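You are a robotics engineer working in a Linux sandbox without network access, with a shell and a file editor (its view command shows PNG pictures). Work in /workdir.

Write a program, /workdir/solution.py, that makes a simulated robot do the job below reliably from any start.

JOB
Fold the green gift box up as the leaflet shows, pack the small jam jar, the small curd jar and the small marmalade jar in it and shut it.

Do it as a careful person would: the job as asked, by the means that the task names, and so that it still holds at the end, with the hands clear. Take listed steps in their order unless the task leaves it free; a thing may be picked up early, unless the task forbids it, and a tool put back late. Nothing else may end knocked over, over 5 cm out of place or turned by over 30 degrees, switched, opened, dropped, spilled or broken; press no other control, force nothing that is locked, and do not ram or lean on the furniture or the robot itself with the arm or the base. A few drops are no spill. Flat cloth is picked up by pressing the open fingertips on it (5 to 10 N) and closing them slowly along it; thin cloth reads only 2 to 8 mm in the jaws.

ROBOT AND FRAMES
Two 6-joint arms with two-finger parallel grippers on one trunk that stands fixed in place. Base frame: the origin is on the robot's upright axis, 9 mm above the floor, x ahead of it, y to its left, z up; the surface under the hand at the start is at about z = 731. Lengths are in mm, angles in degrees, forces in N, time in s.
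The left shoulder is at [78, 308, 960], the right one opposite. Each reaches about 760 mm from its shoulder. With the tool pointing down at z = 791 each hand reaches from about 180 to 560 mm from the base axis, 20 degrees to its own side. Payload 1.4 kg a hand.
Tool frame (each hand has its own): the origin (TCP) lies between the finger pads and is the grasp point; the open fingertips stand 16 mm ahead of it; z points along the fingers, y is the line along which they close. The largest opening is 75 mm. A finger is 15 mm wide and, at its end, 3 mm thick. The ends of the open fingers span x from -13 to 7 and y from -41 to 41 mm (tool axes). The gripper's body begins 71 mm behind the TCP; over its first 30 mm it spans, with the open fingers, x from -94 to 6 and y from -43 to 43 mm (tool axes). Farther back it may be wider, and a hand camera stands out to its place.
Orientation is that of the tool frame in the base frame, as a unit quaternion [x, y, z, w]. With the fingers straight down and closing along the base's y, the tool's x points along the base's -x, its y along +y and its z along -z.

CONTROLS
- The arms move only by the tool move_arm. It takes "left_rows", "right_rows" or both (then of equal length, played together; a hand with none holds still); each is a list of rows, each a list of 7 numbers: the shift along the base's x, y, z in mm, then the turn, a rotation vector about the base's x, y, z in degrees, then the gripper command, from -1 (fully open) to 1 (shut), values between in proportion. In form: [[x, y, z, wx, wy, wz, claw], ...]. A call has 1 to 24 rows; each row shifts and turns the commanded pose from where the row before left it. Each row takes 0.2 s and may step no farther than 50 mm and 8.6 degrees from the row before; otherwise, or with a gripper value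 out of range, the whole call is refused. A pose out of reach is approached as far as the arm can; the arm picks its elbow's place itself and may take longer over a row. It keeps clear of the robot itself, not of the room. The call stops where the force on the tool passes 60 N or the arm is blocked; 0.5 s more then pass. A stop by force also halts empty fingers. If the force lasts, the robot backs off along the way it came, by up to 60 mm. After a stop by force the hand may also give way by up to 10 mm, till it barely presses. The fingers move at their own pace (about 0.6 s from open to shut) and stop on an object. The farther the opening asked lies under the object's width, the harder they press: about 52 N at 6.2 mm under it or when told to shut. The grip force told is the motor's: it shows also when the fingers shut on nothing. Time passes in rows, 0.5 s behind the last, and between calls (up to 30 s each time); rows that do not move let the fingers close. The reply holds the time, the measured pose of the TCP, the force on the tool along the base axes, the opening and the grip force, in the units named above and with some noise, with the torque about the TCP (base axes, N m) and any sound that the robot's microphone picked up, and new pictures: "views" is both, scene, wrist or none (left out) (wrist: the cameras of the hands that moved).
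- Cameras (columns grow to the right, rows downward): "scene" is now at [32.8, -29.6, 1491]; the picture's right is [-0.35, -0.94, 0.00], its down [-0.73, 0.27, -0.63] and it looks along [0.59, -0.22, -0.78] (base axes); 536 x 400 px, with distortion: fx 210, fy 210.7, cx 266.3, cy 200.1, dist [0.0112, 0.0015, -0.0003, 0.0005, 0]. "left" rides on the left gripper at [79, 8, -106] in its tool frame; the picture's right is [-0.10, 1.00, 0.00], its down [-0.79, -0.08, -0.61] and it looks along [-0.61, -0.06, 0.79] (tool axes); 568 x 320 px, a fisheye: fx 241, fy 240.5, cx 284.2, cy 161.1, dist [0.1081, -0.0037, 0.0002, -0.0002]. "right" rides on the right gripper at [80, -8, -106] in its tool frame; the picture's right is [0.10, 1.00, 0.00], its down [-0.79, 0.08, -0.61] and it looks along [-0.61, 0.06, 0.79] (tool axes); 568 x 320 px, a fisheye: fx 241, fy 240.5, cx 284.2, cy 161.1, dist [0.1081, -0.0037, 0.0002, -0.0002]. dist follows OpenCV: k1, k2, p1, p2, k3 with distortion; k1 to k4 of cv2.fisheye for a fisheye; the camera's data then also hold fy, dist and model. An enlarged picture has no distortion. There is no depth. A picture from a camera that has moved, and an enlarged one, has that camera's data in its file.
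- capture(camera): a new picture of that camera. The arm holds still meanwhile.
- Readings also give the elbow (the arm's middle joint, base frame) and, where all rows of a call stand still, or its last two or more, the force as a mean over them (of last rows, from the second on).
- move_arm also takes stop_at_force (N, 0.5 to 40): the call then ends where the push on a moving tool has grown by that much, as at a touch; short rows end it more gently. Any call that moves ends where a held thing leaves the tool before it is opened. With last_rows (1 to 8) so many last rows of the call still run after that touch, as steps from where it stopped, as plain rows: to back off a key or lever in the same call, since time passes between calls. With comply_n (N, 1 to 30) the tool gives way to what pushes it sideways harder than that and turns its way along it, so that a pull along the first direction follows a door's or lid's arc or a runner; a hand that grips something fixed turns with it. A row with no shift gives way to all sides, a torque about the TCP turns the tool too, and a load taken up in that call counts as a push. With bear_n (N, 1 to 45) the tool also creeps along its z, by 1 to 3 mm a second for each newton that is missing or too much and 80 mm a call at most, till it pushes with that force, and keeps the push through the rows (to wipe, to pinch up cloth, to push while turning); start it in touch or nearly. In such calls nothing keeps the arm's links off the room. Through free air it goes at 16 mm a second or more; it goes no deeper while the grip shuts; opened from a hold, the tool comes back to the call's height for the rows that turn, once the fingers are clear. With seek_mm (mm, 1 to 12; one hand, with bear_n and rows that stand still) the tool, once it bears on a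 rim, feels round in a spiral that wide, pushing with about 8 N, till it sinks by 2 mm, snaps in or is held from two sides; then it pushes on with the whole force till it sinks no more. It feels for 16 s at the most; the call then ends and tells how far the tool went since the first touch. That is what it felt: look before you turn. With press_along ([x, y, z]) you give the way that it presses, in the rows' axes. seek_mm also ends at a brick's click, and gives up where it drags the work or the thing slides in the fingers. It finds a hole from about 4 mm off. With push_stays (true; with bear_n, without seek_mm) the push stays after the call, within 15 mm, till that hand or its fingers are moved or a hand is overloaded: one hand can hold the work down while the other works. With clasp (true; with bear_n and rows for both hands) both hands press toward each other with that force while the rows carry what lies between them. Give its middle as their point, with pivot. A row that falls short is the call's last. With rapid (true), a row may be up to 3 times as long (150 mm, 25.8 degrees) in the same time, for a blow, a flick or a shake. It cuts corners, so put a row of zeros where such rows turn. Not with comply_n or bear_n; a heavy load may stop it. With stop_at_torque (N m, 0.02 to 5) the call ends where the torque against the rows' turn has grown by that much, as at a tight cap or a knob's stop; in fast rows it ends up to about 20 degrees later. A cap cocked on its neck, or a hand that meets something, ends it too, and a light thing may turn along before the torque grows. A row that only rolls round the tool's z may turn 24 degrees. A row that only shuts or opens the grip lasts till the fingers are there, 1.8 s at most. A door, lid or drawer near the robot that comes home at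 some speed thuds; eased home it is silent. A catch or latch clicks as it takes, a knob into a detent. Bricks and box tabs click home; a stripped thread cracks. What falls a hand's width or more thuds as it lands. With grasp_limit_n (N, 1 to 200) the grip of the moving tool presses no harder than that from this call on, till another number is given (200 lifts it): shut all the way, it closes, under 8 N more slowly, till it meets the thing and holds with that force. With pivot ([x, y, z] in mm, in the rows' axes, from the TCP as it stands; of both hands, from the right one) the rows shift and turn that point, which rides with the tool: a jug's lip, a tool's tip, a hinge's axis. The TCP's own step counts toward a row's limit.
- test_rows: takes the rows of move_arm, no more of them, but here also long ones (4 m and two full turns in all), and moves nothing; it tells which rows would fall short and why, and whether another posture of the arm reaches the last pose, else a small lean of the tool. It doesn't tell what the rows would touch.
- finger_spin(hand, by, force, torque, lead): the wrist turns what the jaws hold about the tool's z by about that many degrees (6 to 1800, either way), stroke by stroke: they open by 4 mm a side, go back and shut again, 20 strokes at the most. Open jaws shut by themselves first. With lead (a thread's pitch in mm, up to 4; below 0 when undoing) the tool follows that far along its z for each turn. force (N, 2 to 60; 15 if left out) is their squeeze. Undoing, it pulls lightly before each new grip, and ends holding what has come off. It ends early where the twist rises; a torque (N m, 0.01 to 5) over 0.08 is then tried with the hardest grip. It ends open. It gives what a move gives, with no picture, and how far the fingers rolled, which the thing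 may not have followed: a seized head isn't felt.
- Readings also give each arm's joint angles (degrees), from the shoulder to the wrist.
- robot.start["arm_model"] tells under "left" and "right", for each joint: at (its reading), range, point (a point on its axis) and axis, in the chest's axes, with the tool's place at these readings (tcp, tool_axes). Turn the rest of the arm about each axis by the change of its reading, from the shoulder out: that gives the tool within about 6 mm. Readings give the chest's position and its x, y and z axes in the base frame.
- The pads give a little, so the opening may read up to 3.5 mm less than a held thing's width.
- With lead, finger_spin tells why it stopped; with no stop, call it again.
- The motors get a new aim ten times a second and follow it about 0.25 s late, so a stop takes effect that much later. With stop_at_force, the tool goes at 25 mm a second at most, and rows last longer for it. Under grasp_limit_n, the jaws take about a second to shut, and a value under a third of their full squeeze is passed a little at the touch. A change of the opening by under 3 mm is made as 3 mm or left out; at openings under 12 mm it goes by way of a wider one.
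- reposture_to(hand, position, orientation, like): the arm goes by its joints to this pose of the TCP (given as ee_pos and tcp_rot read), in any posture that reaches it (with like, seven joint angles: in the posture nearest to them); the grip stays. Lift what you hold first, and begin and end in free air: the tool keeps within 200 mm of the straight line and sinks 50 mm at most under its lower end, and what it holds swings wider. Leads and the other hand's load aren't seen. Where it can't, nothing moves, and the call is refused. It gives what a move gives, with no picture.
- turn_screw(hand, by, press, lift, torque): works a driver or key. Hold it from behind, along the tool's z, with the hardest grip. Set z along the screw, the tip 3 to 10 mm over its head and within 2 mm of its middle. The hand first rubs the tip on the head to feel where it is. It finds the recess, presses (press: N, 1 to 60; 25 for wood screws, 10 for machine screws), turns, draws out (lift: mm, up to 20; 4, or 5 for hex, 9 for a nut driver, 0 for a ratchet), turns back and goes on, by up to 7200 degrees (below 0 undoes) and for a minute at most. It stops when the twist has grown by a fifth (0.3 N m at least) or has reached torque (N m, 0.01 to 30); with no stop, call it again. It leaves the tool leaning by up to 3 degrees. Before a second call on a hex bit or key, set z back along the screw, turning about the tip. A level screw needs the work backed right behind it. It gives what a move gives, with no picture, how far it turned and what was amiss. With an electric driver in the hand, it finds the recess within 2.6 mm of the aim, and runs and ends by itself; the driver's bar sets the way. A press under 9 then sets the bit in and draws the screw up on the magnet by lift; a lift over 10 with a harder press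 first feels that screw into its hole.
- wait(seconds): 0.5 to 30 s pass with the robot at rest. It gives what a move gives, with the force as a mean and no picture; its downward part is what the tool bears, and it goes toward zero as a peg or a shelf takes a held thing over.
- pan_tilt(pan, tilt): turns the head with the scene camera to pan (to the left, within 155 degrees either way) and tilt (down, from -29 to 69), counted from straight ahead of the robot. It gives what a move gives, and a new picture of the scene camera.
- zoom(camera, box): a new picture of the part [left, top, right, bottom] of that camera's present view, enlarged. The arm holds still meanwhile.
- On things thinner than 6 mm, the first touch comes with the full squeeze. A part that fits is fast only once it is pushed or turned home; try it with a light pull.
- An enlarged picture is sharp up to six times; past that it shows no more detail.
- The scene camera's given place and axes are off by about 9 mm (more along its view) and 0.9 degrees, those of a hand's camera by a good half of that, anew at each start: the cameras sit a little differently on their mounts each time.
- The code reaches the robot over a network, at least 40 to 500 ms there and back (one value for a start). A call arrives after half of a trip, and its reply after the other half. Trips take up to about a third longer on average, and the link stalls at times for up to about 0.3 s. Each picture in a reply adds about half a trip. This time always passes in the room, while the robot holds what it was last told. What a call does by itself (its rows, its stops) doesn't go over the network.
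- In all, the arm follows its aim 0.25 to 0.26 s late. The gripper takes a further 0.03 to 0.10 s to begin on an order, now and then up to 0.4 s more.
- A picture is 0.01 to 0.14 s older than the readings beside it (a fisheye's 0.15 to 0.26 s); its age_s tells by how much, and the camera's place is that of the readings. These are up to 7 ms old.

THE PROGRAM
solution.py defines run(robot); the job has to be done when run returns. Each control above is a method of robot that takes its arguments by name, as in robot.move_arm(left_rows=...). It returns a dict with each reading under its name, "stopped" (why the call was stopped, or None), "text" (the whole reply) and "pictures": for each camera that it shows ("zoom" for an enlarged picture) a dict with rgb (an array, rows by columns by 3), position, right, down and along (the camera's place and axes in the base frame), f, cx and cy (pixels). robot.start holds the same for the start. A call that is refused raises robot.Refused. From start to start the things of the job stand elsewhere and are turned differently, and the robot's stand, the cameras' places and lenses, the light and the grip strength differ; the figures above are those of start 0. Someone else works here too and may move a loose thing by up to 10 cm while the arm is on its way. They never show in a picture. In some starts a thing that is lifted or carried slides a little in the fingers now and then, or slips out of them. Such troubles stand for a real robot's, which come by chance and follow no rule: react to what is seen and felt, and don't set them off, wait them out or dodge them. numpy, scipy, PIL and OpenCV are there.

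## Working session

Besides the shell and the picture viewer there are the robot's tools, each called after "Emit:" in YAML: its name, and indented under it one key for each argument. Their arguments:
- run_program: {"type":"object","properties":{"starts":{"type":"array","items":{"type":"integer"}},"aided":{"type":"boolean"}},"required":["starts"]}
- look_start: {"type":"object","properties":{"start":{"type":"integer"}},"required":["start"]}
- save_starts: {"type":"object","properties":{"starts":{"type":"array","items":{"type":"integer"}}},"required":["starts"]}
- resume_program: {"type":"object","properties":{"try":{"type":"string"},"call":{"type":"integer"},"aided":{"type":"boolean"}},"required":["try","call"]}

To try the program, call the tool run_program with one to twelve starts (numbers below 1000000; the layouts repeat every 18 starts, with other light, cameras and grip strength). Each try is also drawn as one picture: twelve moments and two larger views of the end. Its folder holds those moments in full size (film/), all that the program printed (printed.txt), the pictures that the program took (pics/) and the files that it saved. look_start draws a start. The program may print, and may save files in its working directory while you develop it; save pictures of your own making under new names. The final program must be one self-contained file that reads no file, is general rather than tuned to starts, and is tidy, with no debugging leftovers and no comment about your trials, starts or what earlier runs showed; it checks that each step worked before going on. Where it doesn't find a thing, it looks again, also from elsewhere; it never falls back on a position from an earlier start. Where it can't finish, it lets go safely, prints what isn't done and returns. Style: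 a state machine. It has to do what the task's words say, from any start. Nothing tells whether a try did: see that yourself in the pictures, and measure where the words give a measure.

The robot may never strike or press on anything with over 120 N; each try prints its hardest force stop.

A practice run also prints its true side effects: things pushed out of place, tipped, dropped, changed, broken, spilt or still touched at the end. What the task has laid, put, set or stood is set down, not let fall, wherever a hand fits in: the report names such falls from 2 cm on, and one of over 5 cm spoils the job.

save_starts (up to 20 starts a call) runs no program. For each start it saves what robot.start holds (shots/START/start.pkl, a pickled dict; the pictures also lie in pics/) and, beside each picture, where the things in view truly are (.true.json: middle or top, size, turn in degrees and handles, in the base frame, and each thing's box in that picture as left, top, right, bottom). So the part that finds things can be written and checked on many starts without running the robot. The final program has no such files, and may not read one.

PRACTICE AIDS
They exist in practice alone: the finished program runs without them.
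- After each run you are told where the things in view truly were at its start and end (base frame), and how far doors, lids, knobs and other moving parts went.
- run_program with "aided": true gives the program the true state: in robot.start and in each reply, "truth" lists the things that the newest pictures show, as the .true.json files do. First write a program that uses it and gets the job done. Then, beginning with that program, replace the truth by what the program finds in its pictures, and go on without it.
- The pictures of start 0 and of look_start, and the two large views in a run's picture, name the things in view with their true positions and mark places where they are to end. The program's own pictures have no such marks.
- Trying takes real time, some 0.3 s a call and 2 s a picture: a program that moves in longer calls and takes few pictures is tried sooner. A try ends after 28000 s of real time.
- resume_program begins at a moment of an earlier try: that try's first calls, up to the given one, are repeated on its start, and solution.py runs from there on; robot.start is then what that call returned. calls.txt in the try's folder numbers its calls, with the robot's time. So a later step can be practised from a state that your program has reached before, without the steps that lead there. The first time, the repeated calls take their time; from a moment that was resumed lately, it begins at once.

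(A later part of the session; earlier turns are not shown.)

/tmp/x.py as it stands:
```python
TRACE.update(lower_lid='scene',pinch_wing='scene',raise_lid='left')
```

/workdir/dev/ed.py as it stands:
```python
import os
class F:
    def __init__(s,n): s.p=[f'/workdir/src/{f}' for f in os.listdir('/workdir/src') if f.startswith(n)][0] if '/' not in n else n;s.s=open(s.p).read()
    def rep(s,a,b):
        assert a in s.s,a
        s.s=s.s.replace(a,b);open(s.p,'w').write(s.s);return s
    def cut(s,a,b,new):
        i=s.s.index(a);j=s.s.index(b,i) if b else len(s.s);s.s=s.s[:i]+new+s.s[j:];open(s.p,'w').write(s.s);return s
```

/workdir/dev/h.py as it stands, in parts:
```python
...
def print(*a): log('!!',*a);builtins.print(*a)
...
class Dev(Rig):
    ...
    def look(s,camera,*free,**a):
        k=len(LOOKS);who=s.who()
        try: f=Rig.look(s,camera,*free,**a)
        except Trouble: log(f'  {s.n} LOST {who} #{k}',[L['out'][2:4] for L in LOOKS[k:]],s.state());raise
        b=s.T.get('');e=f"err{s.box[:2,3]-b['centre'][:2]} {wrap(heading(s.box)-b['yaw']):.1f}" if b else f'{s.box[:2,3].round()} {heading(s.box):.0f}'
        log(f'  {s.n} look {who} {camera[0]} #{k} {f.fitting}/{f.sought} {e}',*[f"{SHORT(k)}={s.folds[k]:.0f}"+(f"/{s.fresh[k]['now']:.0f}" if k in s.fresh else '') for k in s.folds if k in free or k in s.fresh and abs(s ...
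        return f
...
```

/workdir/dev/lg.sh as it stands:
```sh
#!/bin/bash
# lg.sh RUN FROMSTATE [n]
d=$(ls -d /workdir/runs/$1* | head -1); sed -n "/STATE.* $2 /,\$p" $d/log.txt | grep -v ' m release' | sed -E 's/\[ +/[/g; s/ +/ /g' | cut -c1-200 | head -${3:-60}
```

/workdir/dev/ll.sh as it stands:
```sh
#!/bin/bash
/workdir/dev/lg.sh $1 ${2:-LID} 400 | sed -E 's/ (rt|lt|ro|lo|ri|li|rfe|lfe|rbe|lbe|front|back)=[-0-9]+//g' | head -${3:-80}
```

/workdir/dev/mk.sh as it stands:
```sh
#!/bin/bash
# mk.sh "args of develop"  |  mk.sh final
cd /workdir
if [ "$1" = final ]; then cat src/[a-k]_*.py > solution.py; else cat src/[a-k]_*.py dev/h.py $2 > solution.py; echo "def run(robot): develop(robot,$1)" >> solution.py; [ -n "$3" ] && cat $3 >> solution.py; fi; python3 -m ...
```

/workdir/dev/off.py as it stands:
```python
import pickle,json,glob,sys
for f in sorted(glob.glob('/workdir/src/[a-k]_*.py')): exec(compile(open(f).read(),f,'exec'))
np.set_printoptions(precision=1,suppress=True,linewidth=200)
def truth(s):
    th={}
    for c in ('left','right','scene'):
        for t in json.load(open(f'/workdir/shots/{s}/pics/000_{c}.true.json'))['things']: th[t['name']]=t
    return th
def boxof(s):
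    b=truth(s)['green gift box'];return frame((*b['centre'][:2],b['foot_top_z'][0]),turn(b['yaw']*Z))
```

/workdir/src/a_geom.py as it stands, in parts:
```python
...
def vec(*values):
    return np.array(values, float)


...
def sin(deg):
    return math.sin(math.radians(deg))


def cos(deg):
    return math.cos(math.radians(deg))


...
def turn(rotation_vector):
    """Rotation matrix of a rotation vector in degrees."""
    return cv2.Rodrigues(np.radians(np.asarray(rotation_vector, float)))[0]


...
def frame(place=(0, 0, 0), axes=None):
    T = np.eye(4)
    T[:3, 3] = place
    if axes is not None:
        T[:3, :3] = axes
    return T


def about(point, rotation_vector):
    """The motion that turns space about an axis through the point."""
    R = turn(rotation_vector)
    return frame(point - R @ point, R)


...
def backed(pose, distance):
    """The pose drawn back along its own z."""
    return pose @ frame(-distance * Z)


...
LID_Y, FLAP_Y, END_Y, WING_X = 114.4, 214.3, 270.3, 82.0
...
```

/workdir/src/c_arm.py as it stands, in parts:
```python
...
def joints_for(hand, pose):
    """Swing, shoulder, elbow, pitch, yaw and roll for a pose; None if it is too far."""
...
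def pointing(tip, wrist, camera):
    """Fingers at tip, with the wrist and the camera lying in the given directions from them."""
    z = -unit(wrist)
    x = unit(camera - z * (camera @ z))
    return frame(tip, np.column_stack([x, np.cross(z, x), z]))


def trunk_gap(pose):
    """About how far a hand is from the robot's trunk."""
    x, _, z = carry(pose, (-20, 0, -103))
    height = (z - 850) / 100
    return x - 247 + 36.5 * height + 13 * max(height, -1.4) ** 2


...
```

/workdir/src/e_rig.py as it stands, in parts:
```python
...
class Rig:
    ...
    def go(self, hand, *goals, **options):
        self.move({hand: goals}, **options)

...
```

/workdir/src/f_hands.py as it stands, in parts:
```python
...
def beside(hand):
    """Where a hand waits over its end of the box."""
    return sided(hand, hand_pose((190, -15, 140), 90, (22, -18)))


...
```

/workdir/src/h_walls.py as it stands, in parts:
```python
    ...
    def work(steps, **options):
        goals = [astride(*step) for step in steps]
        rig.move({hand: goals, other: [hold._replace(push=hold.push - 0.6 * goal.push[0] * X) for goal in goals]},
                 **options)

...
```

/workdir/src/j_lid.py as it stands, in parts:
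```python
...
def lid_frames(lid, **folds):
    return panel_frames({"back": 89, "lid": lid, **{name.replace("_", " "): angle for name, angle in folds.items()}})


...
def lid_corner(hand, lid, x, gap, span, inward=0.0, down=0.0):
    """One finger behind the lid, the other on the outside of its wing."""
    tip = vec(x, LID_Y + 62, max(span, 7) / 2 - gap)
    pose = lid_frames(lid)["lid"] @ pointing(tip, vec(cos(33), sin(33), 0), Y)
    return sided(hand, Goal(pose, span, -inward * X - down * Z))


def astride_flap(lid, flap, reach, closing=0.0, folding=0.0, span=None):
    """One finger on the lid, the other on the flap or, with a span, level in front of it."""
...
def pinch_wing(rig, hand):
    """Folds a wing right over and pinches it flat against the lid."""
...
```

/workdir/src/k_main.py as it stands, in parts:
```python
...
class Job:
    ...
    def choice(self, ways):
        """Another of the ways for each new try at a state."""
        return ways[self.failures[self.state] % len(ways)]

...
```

Emit:
resume_program:
  try: "100_start8"
  call: 442
  aided: true

```text
start 8: the program ran to its end; ended at 1080 s after 44 calls; force stops 0; side effects: none; picture: runs/103_start8/film.png
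truly, at the start (base frame, mm): green gift box middle [406.0, -49.0, 736.0], turned -120.0 degrees; small jam jar middle [627.0, 232.0, 754.0], turned -98.0 degrees; green gift box inside top [409.0, -51.0, 737.0], turned -120.0 degrees; small curd jar middle [550.0, 155.0, 754.0], turned 148.0 degrees; small marmalade jar middle [455.0, -306.0, 754.0], turned -94.0 degrees; green gift box right wall top middle [327.0, -187.0, 736.0], turned to -0.0 degrees (shut 90.0, open 0.0); green gift box right inner wall middle [310.0, -217.0, 736.0], turned to -0.0 degrees (shut 90.0, open 0.0); green gift box right outer wall middle [344.0, -157.0, 736.0], turned to -0.0 degrees (shut 90.0, open 0.0); green gift box right back ear middle [421.0, -187.0, 736.0], turned to 0.0 degrees (shut 90.0, open 0.0); green gift box right front ear middle [279.0, -106.0, 736.0], turned to -0.0 degrees (shut 90.0, open 0.0); green gift box right lid wing middle [497.0, -221.0, 736.0], turned to 0.0 degrees (shut 90.0, open 0.0); green gift box back wall middle [478.0, -90.0, 736.0], turned to -0.0 degrees (shut 90.0, open 0.0); green gift box front wall middle [334.0, -8.0, 736.0], turned to 0.0 degrees (shut 90.0, open 0.0); green gift box lid middle [549.0, -130.0, 736.0], turned to -0.0 degrees (shut 90.0, open 0.0); green gift box tuck flap middle [616.0, -169.0, 736.0], turned to -0.0 degrees (shut 90.0, open 0.0); green gift box left back ear middle [533.0, 9.0, 736.0], turned to 0.0 degrees (shut 90.0, open 0.0)
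truly, at the end (base frame, mm): green gift box middle [390.0, 2.0, 736.0], turned -88.0 degrees; small jam jar middle [413.0, 2.0, 757.0], turned 172.0 degrees; green gift box inside top [394.0, 3.0, 737.0], turned -88.0 degrees; small curd jar middle [391.0, 50.0, 757.0], turned 81.0 degrees; small marmalade jar middle [393.0, -47.0, 757.0], turned 0.0 degrees; green gift box left lid wing middle [394.0, 79.0, 832.0], turned to 103.5 degrees (shut 90.0, open 0.0); green gift box right lid wing middle [401.0, -74.0, 832.0], turned to 102.7 degrees (shut 90.0, open 0.0); green gift box left wall top middle [386.0, 93.0, 798.0], turned to 93.8 degrees (shut 90.0, open 0.0); green gift box right wall top middle [394.0, -88.0, 799.0], turned to 92.4 degrees (shut 90.0, open 0.0); green gift box tuck flap middle [366.0, 1.0, 886.0], turned to 62.8 degrees (shut 90.0, open 0.0); green gift box left outer wall middle [386.0, 96.0, 767.0], turned to 89.6 degrees (shut 90.0, open 0.0); green gift box right outer wall middle [394.0, -91.0, 767.0], turned to 89.6 degrees (shut 90.0, open 0.0); green gift box left inner wall middle [387.0, 89.0, 768.0], turned to 85.5 degrees (shut 90.0, open 0.0); green gift box right inner wall middle [394.0, -84.0, 768.0], turned to 86.9 degrees (shut 90.0, open 0.0); green gift box lid middle [417.0, 4.0, 843.0], turned to 27.7 degrees (shut 90.0, open 0.0); green gift box front wall middle [339.0, 0.0, 767.0], turned to 90.2 degrees (shut 90.0, open 0.0)
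truly, parts that move: green gift box right wall top turns from 90 (shut) to 0 (open) degrees: -0 at the start, -0 to 92.4 on the way, 92.4 at the end; green gift box right inner wall turns from 90 (shut) to 0 (open) degrees: -0 at the start, -0 to 86.9 on the way, 86.9 at the end; green gift box right outer wall turns from 90 (shut) to 0 (open) degrees: -0 at the start, -0 to 89.6 on the way, 89.6 at the end; green gift box right back ear turns from 90 (shut) to 0 (open) degrees: 0 at the start, 0 to 0 on the way, 0 at the end; green gift box right front ear turns from 90 (shut) to 0 (open) degrees: -0 at the start, -0 to -0 on the way, -0 at the end; green gift box right lid wing turns from 90 (shut) to 0 (open) degrees: 0 at the start, 0 to 172 on the way, 102.7 at the end; green gift box back wall turns from 90 (shut) to 0 (open) degrees: -0 at the start, -0 to 90.7 on the way, 90.7 at the end; green gift box front wall turns from 90 (shut) to 0 (open) degrees: 0 at the start, 0 to 91 on the way, 90.2 at the end
Trying to lower the lid with its wings inside: the lid panel stands at 27 degrees.
```

```bash
cd /workdir && dev/ll.sh 103 LID | grep -v 'm press\|lift_off'
```

```text
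STATE 442 LID box 385 3 -88 rw=54 lw=53
 443 m look_at_lid L[-190 -16 140] lag[0 1 0] F[0 0 0] w0.0 R[191 -14 140] lag[-1 -1 0] F[0 0 0] w36.1
 444 look look_at_lid l #0 275/294 err[-4.5 1.3] 0.8 lid=-5/-6 flap=63/63 lw=53/54
 445 look look_at_lid r #5 238/275 err[-4.4 1.3] 0.7 lid=-5/-6 flap=63/63 rw=54/54
 446 m pinch_front R[45 -54 84] lag[0 1 0] F[-1 0 -2] w36.1
 447 look pinch_front r #10 120/132 err[-4.8 1.4] 0.6/90
 448 m pinch_front R[45 -52 40] lag[0 1 0] F[-1 0 -2] w36.1
 449 m pinch_front R[45 -52 39] lag[0 0 0] F[-1 0 -2] w2.5
 450 m hold_front R[48 -54 37] lag[-3 3 3] F[1 0 -13] w2.5
 451 m pinch_wing L[-166 53 128] lag[1 -2 -1] F[0 0 0] w46.0
 > 452 box 384 3 -89 lw=54 rw=54 lid=-6
 453 look pinch_wing l #11 133/150 err[-3.2 1.5] 0.7 lid=-7/-6 lw=53/54
 454 m pinch_wing L[-53 60 125] lag[5 -4 1] F[4 1 -1] w13.8
 > 455 box 384 2 -89 lw=162 lid=-11 flap=63 rw=54
 456 m pinch_wing L[-52 60 126] lag[4 -2 0] F[4 2 -1] w6.5
 > 457 box 384 2 -89 lw=172 lid=-9 flap=63 rw=54
 458 m lower_lid L[-53 52 122] lag[5 0 4] F[3 1 -10] w6.3
 > 459 box 384 2 -89 lw=172 lid=-3 flap=63 rw=54
 460 m let_go R[46 -52 39] lag[3 -2 -2] F[0 0 -1] w30.4
 461 m let_go R[72 -54 125] lag[1 0 0] F[1 0 2] w30.4
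 463 m pinch_wing R[165 44 128] lag[0 -1 -2] F[0 0 0] w45.4
 > 464 box 386 1 -88 lw=172 lid=-2 flap=63 rw=54
 465 look pinch_wing r #12 141/164 err[-5. 3.4] -0.3 lid=-2/-2 rw=53/54
 466 m pinch_wing R[51 50 125] lag[-3 2 2] F[-3 2 0] w16.5
 > 467 box 386 1 -87 rw=165 lw=172 lid=-3 flap=63
 468 m pinch_wing R[51 50 125] lag[-3 4 1] F[-3 2 0] w6.9
 > 469 box 386 1 -87 rw=172 lw=172 lid=-3 flap=63
 470 m lower_lid L[-51 -4 92] lag[3 0 -1] F[4 2 -4] w6.0 R[53 -5 89] lag[-5 1 1] F[-5 2 -4] w6.5
 > 471 box 388 1 -89 rw=172 lw=172 lid=60 flap=63
 472 m lower_lid L[-51 16 113] lag[3 -3 -1] F[2 1 0] w6.1 R[53 14 111] lag[-5 0 2] F[-3 0 -1] w6.5
 > 473 box 391 0 -89 rw=172 lw=172 lid=38 flap=63
 474 m lower_lid L[-150 16 114] lag[0 -1 0] F[-2 -1 1] w43.6 R[151 15 116] lag[-1 0 -2] F[0 1 1] w44.2
 > 475 box 390 2 -88 lw=104 rw=103 lid=28
 476 m look_at_lid L[-189 -13 140] lag[-1 -2 0] F[-1 -1 2] w43.6 R[190 -14 142] lag[0 -1 -2] F[1 0 1] w44.2
 477 look look_at_lid l #13 242/288 err[-3.4 -1.1] 0.8 lid=27 flap=62/63 lw=87/104 rw=88/103
 478 look look_at_lid r #18 216/256 err[-3.7 1. ] 0.8 lid=27/28 flap=63/63 lw=88/104 rw=88/103
!! Trying to lower the lid with its wings inside: the lid panel stands at 27 degrees.
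END 486 State.LID box 390 2 -88 lw=104 rw=103 flap=63 lid=28 cpu 71
```

```bash
cd /workdir && python3 - <<'E'
import sys;sys.path.insert(0,'dev')
from ed import F
f=F('j_')
f.cut('def pinch_wing(','def lower_lid','''def catch_wing(rig, hand):
    """Folds a wing far over, so that its spring clamps the lid between the fingers."""
    rig.go(hand, beside(hand), lid_corner(hand, rig.folds["lid"], 165, 11, 46))
    rig.look(hand, "lid", f"{hand} wing", doubt=4)
    lid = rig.folds["lid"]
    rig.go(hand, *[lid_corner(hand, lid, *step) for step in (
        (125, 12, 46), (68, 9, 46, 2), (52, 5, 36, 2), (50, 0, 22, 2))], speed=80)
    rig.folds[f"{hand} wing"] = 150


''')
f.rep('pinch_wing','catch_wing')
f.rep('lid_corner("left", 0, 48, 0, 0, down=10)','lid_corner("left", 0, 50, 0, 22, 2, 2)')
f.rep('(angle, 48, 0, 0, 0, 3) for angle in np.linspace(0, 64, 6)','(angle, 50, 0, 22, 2, 3) for angle in np.linspace(0, 70, 6)')
f.rep('work((50, 48, 0, 0, 0, 1), (38, 48, 0, 0), speed=80)','work((50, 50, 0, 22, 2, 1), (38, 50, 0, 22, 2), speed=80)')
f.rep('(38, 50, 6, 26), (38, 66','(38, 52, 6, 34), (38, 66')
f.rep(', speed=80, grasp_limit_n=200)',', speed=80)')
E
echo "TRACE.update(lower_lid='scene',catch_wing='scene',raise_lid='left')" > /tmp/x.py; dev/mk.sh "resume=('100_start8',442),most=1" /tmp/x.py
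```

```text
(no output)
```

Emit:
resume_program:
  try: "100_start8"
  call: 442
  aided: true

```text
start 8: the program ran to its end; ended at 1084 s after 40 calls; force stops 0; side effects: none; picture: runs/104_start8/film.png
truly, at the start (base frame, mm): green gift box middle [406.0, -49.0, 736.0], turned -120.0 degrees; small jam jar middle [627.0, 232.0, 754.0], turned -98.0 degrees; green gift box inside top [409.0, -51.0, 737.0], turned -120.0 degrees; small curd jar middle [550.0, 155.0, 754.0], turned 148.0 degrees; small marmalade jar middle [455.0, -306.0, 754.0], turned -94.0 degrees; green gift box right wall top middle [327.0, -187.0, 736.0], turned to -0.0 degrees (shut 90.0, open 0.0); green gift box right inner wall middle [310.0, -217.0, 736.0], turned to -0.0 degrees (shut 90.0, open 0.0); green gift box right outer wall middle [344.0, -157.0, 736.0], turned to -0.0 degrees (shut 90.0, open 0.0); green gift box right back ear middle [421.0, -187.0, 736.0], turned to 0.0 degrees (shut 90.0, open 0.0); green gift box right front ear middle [279.0, -106.0, 736.0], turned to -0.0 degrees (shut 90.0, open 0.0); green gift box right lid wing middle [497.0, -221.0, 736.0], turned to 0.0 degrees (shut 90.0, open 0.0); green gift box back wall middle [478.0, -90.0, 736.0], turned to -0.0 degrees (shut 90.0, open 0.0); green gift box front wall middle [334.0, -8.0, 736.0], turned to 0.0 degrees (shut 90.0, open 0.0); green gift box lid middle [549.0, -130.0, 736.0], turned to -0.0 degrees (shut 90.0, open 0.0); green gift box tuck flap middle [616.0, -169.0, 736.0], turned to -0.0 degrees (shut 90.0, open 0.0); green gift box left back ear middle [533.0, 9.0, 736.0], turned to 0.0 degrees (shut 90.0, open 0.0)
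truly, at the end (base frame, mm): green gift box middle [381.0, 23.0, 736.0], turned -86.0 degrees; small jam jar middle [405.0, 22.0, 757.0], turned 173.0 degrees; green gift box inside top [385.0, 24.0, 737.0], turned -86.0 degrees; small curd jar middle [381.0, 70.0, 757.0], turned 85.0 degrees; small marmalade jar middle [386.0, -30.0, 757.0], turned 2.0 degrees; green gift box left lid wing middle [384.0, 104.0, 833.0], turned to 94.5 degrees (shut 90.0, open 0.0); green gift box tuck flap middle [360.0, 22.0, 888.0], turned to 62.8 degrees (shut 90.0, open 0.0); green gift box left wall top middle [375.0, 113.0, 798.0], turned to 93.8 degrees (shut 90.0, open 0.0); green gift box right lid wing middle [395.0, -60.0, 833.0], turned to 84.1 degrees (shut 90.0, open 0.0); green gift box right wall top middle [387.0, -67.0, 799.0], turned to 92.4 degrees (shut 90.0, open 0.0); green gift box left outer wall middle [375.0, 117.0, 767.0], turned to 89.6 degrees (shut 90.0, open 0.0); green gift box lid middle [410.0, 25.0, 843.0], turned to 25.9 degrees (shut 90.0, open 0.0); green gift box left inner wall middle [375.0, 109.0, 768.0], turned to 85.5 degrees (shut 90.0, open 0.0); green gift box right outer wall middle [388.0, -70.0, 767.0], turned to 89.6 degrees (shut 90.0, open 0.0); green gift box right inner wall middle [387.0, -63.0, 768.0], turned to 86.9 degrees (shut 90.0, open 0.0); green gift box front wall middle [330.0, 20.0, 767.0], turned to 90.4 degrees (shut 90.0, open 0.0)
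truly, parts that move: green gift box right wall top turns from 90 (shut) to 0 (open) degrees: -0 at the start, -0 to 92.4 on the way, 92.4 at the end; green gift box right inner wall turns from 90 (shut) to 0 (open) degrees: -0 at the start, -0 to 86.9 on the way, 86.9 at the end; green gift box right outer wall turns from 90 (shut) to 0 (open) degrees: -0 at the start, -0 to 89.6 on the way, 89.6 at the end; green gift box right back ear turns from 90 (shut) to 0 (open) degrees: 0 at the start, 0 to 0 on the way, 0 at the end; green gift box right front ear turns from 90 (shut) to 0 (open) degrees: -0 at the start, -0 to -0 on the way, -0 at the end; green gift box right lid wing turns from 90 (shut) to 0 (open) degrees: 0 at the start, 0 to 148.5 on the way, 84.1 at the end; green gift box back wall turns from 90 (shut) to 0 (open) degrees: -0 at the start, -0 to 90.7 on the way, 90.4 at the end; green gift box front wall turns from 90 (shut) to 0 (open) degrees: 0 at the start, 0 to 91.2 on the way, 90.4 at the end
Trying to lower the lid with its wings inside: the lid panel stands at 26 degrees.
```

```bash
cd /workdir && dev/ll.sh 104 LID | grep -v 'm press\|lift_off' | tail -n +9
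```

```text
 450 m hold_front R[50 -55 36] lag[-5 3 3] F[0 0 -13] w2.5
 451 m catch_wing L[-165 52 128] lag[0 -2 0] F[0 1 0] w46.0
 > 452 box 383 3 -89 lw=54 rw=54 lid=-7
 453 look catch_wing l #11 136/149 err[-2.3 1.4] 0.6 lid=-7/-7 lw=53/54
 454 m catch_wing L[-50 53 127] lag[0 -1 0] F[3 0 0] w19.6
 > 455 box 383 2 -89 lw=150 lid=-10 flap=63 rw=54
 456 m lower_lid L[-49 46 125] lag[-1 -1 2] F[1 0 -2] w21.9
 > 457 box 383 2 -89 lw=152 lid=-3 flap=63 rw=54
 458 m let_go R[47 -53 39] lag[2 -2 -3] F[0 0 -2] w30.4
 459 m let_go R[72 -55 125] lag[0 0 0] F[1 0 1] w30.4
 461 m catch_wing R[166 44 128] lag[-1 -1 -2] F[-1 2 0] w45.4
 > 462 box 383 2 -89 lw=152 lid=-4 flap=63 rw=54
 463 look catch_wing r #12 150/162 err[-2.6 2.3] 0.6 lid=-4/-4 rw=54/54
 464 m catch_wing R[50 45 127] lag[0 3 -1] F[-4 1 0] w22.3
 > 465 box 380 9 -87 lw=156 rw=146 lid=-6 flap=63
 466 m lower_lid L[-48 -9 83] lag[-2 0 -5] F[1 0 -4] w21.3 R[51 -9 80] lag[-1 0 -2] F[-3 1 -4] w22.3
 > 467 box 380 10 -88 lw=158 rw=144 lid=60 flap=63
 468 m lower_lid L[-47 7 108] lag[-3 1 0] F[-1 -1 0] w21.8 R[50 7 109] lag[0 1 -1] F[-2 0 0] w22.1
 > 469 box 376 10 -88 lw=159 rw=148 lid=30 flap=63
 470 m lower_lid L[-150 16 114] lag[0 -1 0] F[-2 -1 1] w44.5 R[151 16 116] lag[-1 -1 -2] F[0 -1 0] w44.2
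 > 471 box 381 23 -86 lw=94 rw=84 lid=26
 472 m look_at_lid L[-189 -13 139] lag[-1 -2 1] F[-1 -1 2] w44.5 R[191 -14 141] lag[-1 -1 -1] F[1 0 1] w44.2
 473 look look_at_lid l #13 247/299 err[-3.1 -0.3] 0.4 lid=27 flap=62/63 lw=94/94
 474 look look_at_lid r #18 224/269 err[-3.6 1.1] 0.3 lid=26/26 flap=62/63 rw=88/84
!! Trying to lower the lid with its wings inside: the lid panel stands at 26 degrees.
END 482 State.LID box 381 23 -86 lw=94 flap=63 rw=84 lid=26 cpu 80
```

```bash
cd /workdir && python3 - <<'E'
import sys;sys.path.insert(0,'dev')
from ed import F
f=F('j_')
f.rep('vec(x, LID_Y + 62, max(span, 7) / 2 - gap)','vec(x, LID_Y + np.interp(x, (24, 50), (51, 62)), span / 2 - gap)')
f.rep('(52, 5, 36, 2), (50, 0, 22, 2))','(48, 5, 38, 1.5), (24, 2, 30, 0.5), (24, 0, span))')
f.rep('def catch_wing(rig, hand):','def catch_wing(rig, hand, span):')
f.rep('"] = 150','"] = 158')
f.rep('catch_wing(rig, "left")','catch_wing(rig, "left", span)').rep('catch_wing(rig, "right")','catch_wing(rig, "right", span)')
f.rep('lid_corner("left", 0, 50, 0, 22, 2, 2)','lid_corner("left", 0, 24, 0, span, down=2)')
f.rep('(angle, 50, 0, 22, 2, 3)','(angle, 24, 0, span, 0, 3)')
f.rep('work((50, 50, 0, 22, 2, 1), (38, 50, 0, 22, 2), speed=80)','work((52, 24, 0, span, 0, 1), (40, 24, 0, span), speed=80)')
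f.rep('(38, 52, 6, 34), (38, 66','(38, 28, 4, 32), (38, 48, 7, 40), (38, 66')
f.rep('''    rig = job.rig

    def work(''','''    rig, span = job.rig, job.choice((25, 22))

    def work(''')
f.rep('["lid"] < 28','["lid"] < 18').rep('"lid", 28, 100','"lid", 18, 100').rep('"lid", 25, 56','"lid", 16, 56').rep('< 76 or','< 84 or').rep('wing", 76, 110','wing", 84, 110')
E
echo "TRACE.update(lower_lid='scene',catch_wing='scene',raise_lid='left',tuck_flap='right')" > /tmp/x.py; dev/mk.sh "resume=('100_start8',442),most=1" /tmp/x.py; sed -n '/^def fit_box/,$p' src/d_see.py
```

```text
def fit_box(picture, camera, folds, free, prior):
    """Fits the camera's pose in the box frame, and the free folds, to the outline of the green.

    prior is the covariance of these unknowns.
    """
    root = np.linalg.cholesky(prior)

    def state(values):
        change = root @ values
        return nudged(camera, change), {**folds, **{name: folds[name] + d for name, d in zip(free, change[6:])}}

    def fit_from(values, reaches):
        for reach in reaches:
            rows = green_outline(picture, *state(values))
            rows = rows[unmistakable(rows[:, 4:6], rows[:, 6:8], 1.5 * reach)]
            if not len(rows):
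                return Fit(np.zeros(len(prior)), prior, 0, 0)
            seen, found, hidden = find_card_edges(picture, rows[:, 4:6], rows[:, 6:8], reach)
            rows, seen = rows[found], seen[found]

            def residuals(v):
                pose, angles = state(v)
                T = np.array(list(panel_frames(angles).values()))[rows[:, 0].astype(int)]
                points = np.einsum("nij,nj->ni", T[:, :3, :3], rows[:, 1:4]) + T[:, :3, 3]
                return ((picture.project(carry(inverse(pose), points)) - seen) * rows[:, 6:8]).sum(1)

            values, covariance = solve(residuals, values, np.full(len(values), 0.4), max(0.6, reach / 5), 2)
        return Fit(root @ values, root @ covariance @ root.T / 0.4 ** 2,
                   int(np.sum(abs(residuals(values)) < 1.2)), int(np.sum(found | ~hidden)))

    best = max((fit_from(np.zeros(len(prior)), reaches) for reaches in (NARROW, WIDE)), key=lambda fit: fit.share)
    for step in np.eye(len(prior))[6:][np.diag(root)[6:] > 3]:
        for size in (1, -1, 2.5, -2.5):
            if best.share < 0.88:
                start = np.linalg.solve(root, best.change * (1 - step)) + size * step
                best = max(best, fit_from(start, NARROW), key=lambda fit: fit.share)
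    for step in np.eye(len(prior))[:2]:
        for size in (2, -2):
            if best.share < 0.8:
                best = max(best, fit_from(np.linalg.solve(root, best.change) + size * step, WIDE), key=lambda fit: fit.share)
    return best
```

Emit:
resume_program:
  try: "100_start8"
  call: 442
  aided: true

```text
start 8: the program ran to its end; ended at 1002 s after 19 calls; force stops 0; side effects: none; picture: runs/105_start8/film.png
truly, at the start (base frame, mm): green gift box middle [406.0, -49.0, 736.0], turned -120.0 degrees; small jam jar middle [627.0, 232.0, 754.0], turned -98.0 degrees; green gift box inside top [409.0, -51.0, 737.0], turned -120.0 degrees; small curd jar middle [550.0, 155.0, 754.0], turned 148.0 degrees; small marmalade jar middle [455.0, -306.0, 754.0], turned -94.0 degrees; green gift box right wall top middle [327.0, -187.0, 736.0], turned to -0.0 degrees (shut 90.0, open 0.0); green gift box right inner wall middle [310.0, -217.0, 736.0], turned to -0.0 degrees (shut 90.0, open 0.0); green gift box right outer wall middle [344.0, -157.0, 736.0], turned to -0.0 degrees (shut 90.0, open 0.0); green gift box right back ear middle [421.0, -187.0, 736.0], turned to 0.0 degrees (shut 90.0, open 0.0); green gift box right front ear middle [279.0, -106.0, 736.0], turned to -0.0 degrees (shut 90.0, open 0.0); green gift box right lid wing middle [497.0, -221.0, 736.0], turned to 0.0 degrees (shut 90.0, open 0.0); green gift box back wall middle [478.0, -90.0, 736.0], turned to -0.0 degrees (shut 90.0, open 0.0); green gift box front wall middle [334.0, -8.0, 736.0], turned to 0.0 degrees (shut 90.0, open 0.0); green gift box lid middle [549.0, -130.0, 736.0], turned to -0.0 degrees (shut 90.0, open 0.0); green gift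 box tuck flap middle [616.0, -169.0, 736.0], turned to -0.0 degrees (shut 90.0, open 0.0); green gift box left back ear middle [533.0, 9.0, 736.0], turned to 0.0 degrees (shut 90.0, open 0.0)
truly, at the end (base frame, mm): green gift box middle [383.0, 2.0, 736.0], turned -89.0 degrees; small jam jar middle [407.0, 2.0, 757.0], turned 171.0 degrees; green gift box inside top [387.0, 2.0, 737.0], turned -89.0 degrees; small curd jar middle [386.0, 51.0, 757.0], turned 80.0 degrees; small marmalade jar middle [387.0, -47.0, 757.0], turned -1.0 degrees; green gift box right lid wing middle [423.0, -93.0, 850.0], turned to 54.0 degrees (shut 90.0, open 0.0); green gift box right wall top middle [385.0, -88.0, 799.0], turned to 92.4 degrees (shut 90.0, open 0.0); green gift box tuck flap middle [421.0, 3.0, 913.0], turned to 63.2 degrees (shut 90.0, open 0.0); green gift box right inner wall middle [385.0, -84.0, 768.0], turned to 86.9 degrees (shut 90.0, open 0.0); green gift box right outer wall middle [385.0, -92.0, 767.0], turned to 89.6 degrees (shut 90.0, open 0.0); green gift box lid middle [440.0, 3.0, 848.0], turned to -6.7 degrees (shut 90.0, open 0.0); green gift box front wall middle [332.0, 1.0, 767.0], turned to 90.3 degrees (shut 90.0, open 0.0); green gift box left lid wing middle [419.0, 98.0, 850.0], turned to 53.6 degrees (shut 90.0, open 0.0); green gift box back wall middle [435.0, 3.0, 767.0], turned to 90.6 degrees (shut 90.0, open 0.0); green gift box left wall top middle [381.0, 92.0, 798.0], turned to 93.9 degrees (shut 90.0, open 0.0); green gift box left front ear middle [353.0, 91.0, 766.0], turned to 89.5 degrees (shut 90.0, open 0.0)
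truly, parts that move: green gift box right wall top turns from 90 (shut) to 0 (open) degrees: -0 at the start, -0 to 92.4 on the way, 92.4 at the end; green gift box right inner wall turns from 90 (shut) to 0 (open) degrees: -0 at the start, -0 to 86.9 on the way, 86.9 at the end; green gift box right outer wall turns from 90 (shut) to 0 (open) degrees: -0 at the start, -0 to 89.6 on the way, 89.6 at the end; green gift box right back ear turns from 90 (shut) to 0 (open) degrees: 0 at the start, 0 to 0 on the way, 0 at the end; green gift box right front ear turns from 90 (shut) to 0 (open) degrees: -0 at the start, -0 to -0 on the way, -0 at the end; green gift box right lid wing turns from 90 (shut) to 0 (open) degrees: 0 at the start, 0 to 54 on the way, 54 at the end; green gift box back wall turns from 90 (shut) to 0 (open) degrees: -0 at the start, -0 to 90.7 on the way, 90.6 at the end; green gift box front wall turns from 90 (shut) to 0 (open) degrees: 0 at the start, 0 to 91 on the way, 90.3 at the end
Trying to lower the lid with its wings inside: the left hand can't reach its place.
```

```bash
cd /workdir && dev/ll.sh 105 LID | grep -v 'm press\|lift_off\|let_go' | tail -n +12
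```

```text
 453 look catch_wing l #11 139/150 err[-2.3 2.4] 0.7 lid=-8/-6 lw=53/54
 453 m catch_wing L[-165 56 128] lag[141 -7 -11] F[0 0 0] w46.0
!! Trying to lower the lid with its wings inside: the left hand can't reach its place.
END 461 State.LID box 383 2 -89 rw=54 flap=63 lid=-7 lw=54 cpu 35
```

```bash
cd /workdir && cat > /tmp/v.py <<'E'
exec(open('/workdir/dev/off.py').read())
def P(lid,x,u,rise,lean=0,span=24):
    tip=vec(x,LID_Y+u,span/2);return lid_frames(lid)['lid']@about(tip,lean*Y)@pointing(tip,vec(cos(rise),sin(rise),0),Y)
for x,u,rise in ((50,62,33),(24,51,33),(24,46,40),(32,50,40)):
  print(x,u,rise)
  for bx,by,a in ((380,0,-90),(410,0,-90),(440,0,-90),(400,20,-85),(400,20,-95)):
    B=frame((bx,by,736),turn(a*Z))
    print('  ',bx,by,a,*[f"{joints_for('right',B@P(l,x,u,rise))[3:].round()} t{trunk_gap(B@P(l,x,u,rise)):.0f}" for l in (-12,0,30,70)])
E
python3 /tmp/v.py
```

```text
50 62 33
   380 0 -90 [ 33. -58. 110.] t220 [ 15. -55. 110.] t199 [-33. -49. 108.] t141 [-100.  -42.   98.] t80
   410 0 -90 [ 40. -58. 108.] t250 [ 20. -56. 109.] t229 [-27. -50. 107.] t171 [-92. -43.  97.] t110
   440 0 -90 [ 46. -58. 107.] t280 [ 26. -56. 108.] t259 [-22. -50. 106.] t201 [-85. -44.  97.] t140
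   400 20 -85 [ 46. -58. 105.] t253 [ 26. -56. 106.] t232 [-23. -51. 104.] t174 [-88. -46.  96.] t113
   400 20 -95 [ 20. -57. 123.] t227 [  3. -53. 122.] t206 [-40. -42. 117.] t148 [-100.  -32.  101.] t87
24 51 33
   380 0 -90 [ 25. -57. 117.] t213 [  7. -54. 117.] t194 [-38. -46. 113.] t142 [-97. -37.  99.] t89
   410 0 -90 [ 32. -58. 115.] t243 [ 13. -55. 115.] t224 [-32. -47. 111.] t172 [-90. -39.  99.] t119
   440 0 -90 [ 39. -58. 113.] t273 [ 20. -55. 113.] t254 [-26. -48. 110.] t202 [-83. -41.  98.] t149
   400 20 -85 [ 38. -58. 111.] t243 [ 19. -55. 112.] t224 [-27. -49. 109.] t173 [-87. -42.  98.] t119
   400 20 -95 [ 13. -56. 129.] t222 [ -3. -51. 128.] t203 [-43. -39. 120.] t152 [-96. -28. 102.] t98
24 46 40
   380 0 -90 [ 33. -51. 114.] t217 [ 15. -48. 115.] t197 [-32. -38. 112.] t142 [-98. -28.  99.] t83
   410 0 -90 [ 39. -51. 113.] t247 [ 20. -48. 113.] t227 [-27. -39. 111.] t172 [-91. -30.  99.] t113
   440 0 -90 [ 46. -51. 111.] t277 [ 26. -48. 112.] t257 [-21. -40. 109.] t202 [-84. -32.  98.] t143
   400 20 -85 [ 45. -51. 110.] t247 [ 25. -48. 110.] t227 [-23. -41. 108.] t172 [-87. -33.  98.] t113
   400 20 -95 [ 24. -50. 125.] t227 [  7. -45. 125.] t207 [-36. -32. 119.] t152 [-96. -18. 102.] t93
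32 50 40
   380 0 -90 [ 35. -51. 113.] t220 [ 17. -48. 113.] t199 [-31. -39. 111.] t141 [-99. -29.  99.] t80
   410 0 -90 [ 41. -51. 111.] t250 [ 22. -48. 112.] t229 [-26. -40. 109.] t171 [-92. -31.  98.] t110
   440 0 -90 [ 48. -51. 110.] t280 [ 28. -48. 110.] t259 [-20. -41. 108.] t201 [-85. -33.  98.] t140
   400 20 -85 [ 47. -51. 108.] t251 [ 27. -49. 109.] t230 [-22. -42. 107.] t172 [-88. -34.  97.] t111
   400 20 -95 [ 26. -50. 123.] t229 [  9. -45. 123.] t208 [-35. -33. 118.] t150 [-97. -19. 102.] t89
```

```bash
cd /workdir && cat > /tmp/v.py <<'E'
exec(open('/workdir/dev/off.py').read())
def P(lid,x,u,rise,lean=0,span=24):
    tip=vec(x,LID_Y+u,span/2);return lid_frames(lid)['lid']@about(tip,lean*Y)@pointing(tip,vec(cos(rise),sin(rise),0),Y)
Bs=[frame((bx,by,736),turn(a*Z)) for bx,by,a in ((380,0,-90),(440,0,-90),(400,20,-85),(400,20,-95),(400,-20,-85))]
def rng(p):
    q=np.array([joints_for('right',B@p) if joints_for('right',B@p) is not None else np.full(6,999) for B in Bs])[:,2:];return f"{q.min(0).round().astype(int)}..{q.max(0).round().astype(int)} t{min(trunk_gap(B@p) for B in Bs):.0f}"
for lean in (8,14):
  for l,x,u in ((-12,165,62),(-12,68,62),(-12,24,51),(0,24,51),(30,24,51),(55,24,51),(62,24,51),(38,150,62)): print(lean,l,x,rng(P(l,x,u,33,lean)))
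for l in (0,15,25,40): print('astride',l,rng(astride_flap(l,63,30).pose),rng(backed(astride_flap(l,63,30).pose,45)))
for s in ((40,126,38),(64,120,38),(76,100,0,0,0,55),(90,90,0,0,0,55)): print(s,rng(astride_flap(*s).pose))
E
python3 /tmp/v.py
```

```text
8 -12 165 [ 47  66 -57  60]..[ 87  98 -50  78] t229
8 -12 68 [ 58  43 -60  77]..[ 91  78 -56 102] t232
8 -12 24 [ 62  31 -60  87]..[ 92  66 -58 114] t224
8 0 24 [ 80  14 -57  88]..[104  46 -55 114] t207
8 30 24 [111 -26 -53  88]..[128  -2 -43 109] t157
8 55 24 [126 -60 -50  86]..[141 -43 -34 100] t117
8 62 24 [129 -70 -49  84]..[143 -55 -32  97] t107
8 38 150 [113 -16 -59  54]..[137  22 -54  83] t139
14 -12 165 [ 25  78 -55  52]..[999 999 999 999] t238
14 -12 68 [ 36  58 -60  67]..[ 80  93 -55  90] t241
14 -12 24 [ 41  47 -61  76]..[ 81  82 -58 101] t233
14 0 24 [ 66  29 -57  77]..[ 94  61 -56 103] t217
14 30 24 [103 -12 -53  78]..[121  12 -45 101] t168
14 55 24 [122 -46 -49  77]..[138 -28 -35  94] t126
14 62 24 [126 -56 -48  76]..[141 -40 -32  91] t115
14 38 150 [107  -2 -56  46]..[131  33 -53  73] t150
astride 0 [999 999 999 999]..[999 999 999 999] t290 [999 999 999 999]..[999 999 999 999] t326
astride 15 [999 999 999 999]..[999 999 999 999] t273 [999 999 999 999]..[999 999 999 999] t317
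astride 25 [ 33 102 -43 -63]..[999 999 999 999] t253 [999 999 999 999]..[999 999 999 999] t298
astride 40 [ 38  70 -34 -66]..[ 72  89 -33 -49] t214 [ 33  81 -34 -70]..[999 999 999 999] t256
(40, 126, 38) [ 96  26 -17 -61]..[111  32 -10 -45] t159
(64, 120, 38) [127 -13  -8 -62]..[138  -9   5 -47] t86
(76, 100, 0, 0, 0, 55) [102  23 -18 -59]..[116  29 -12 -42] t121
(90, 90, 0, 0, 0, 55) [104  19 -18 -59]..[118  26 -12 -42] t111
```

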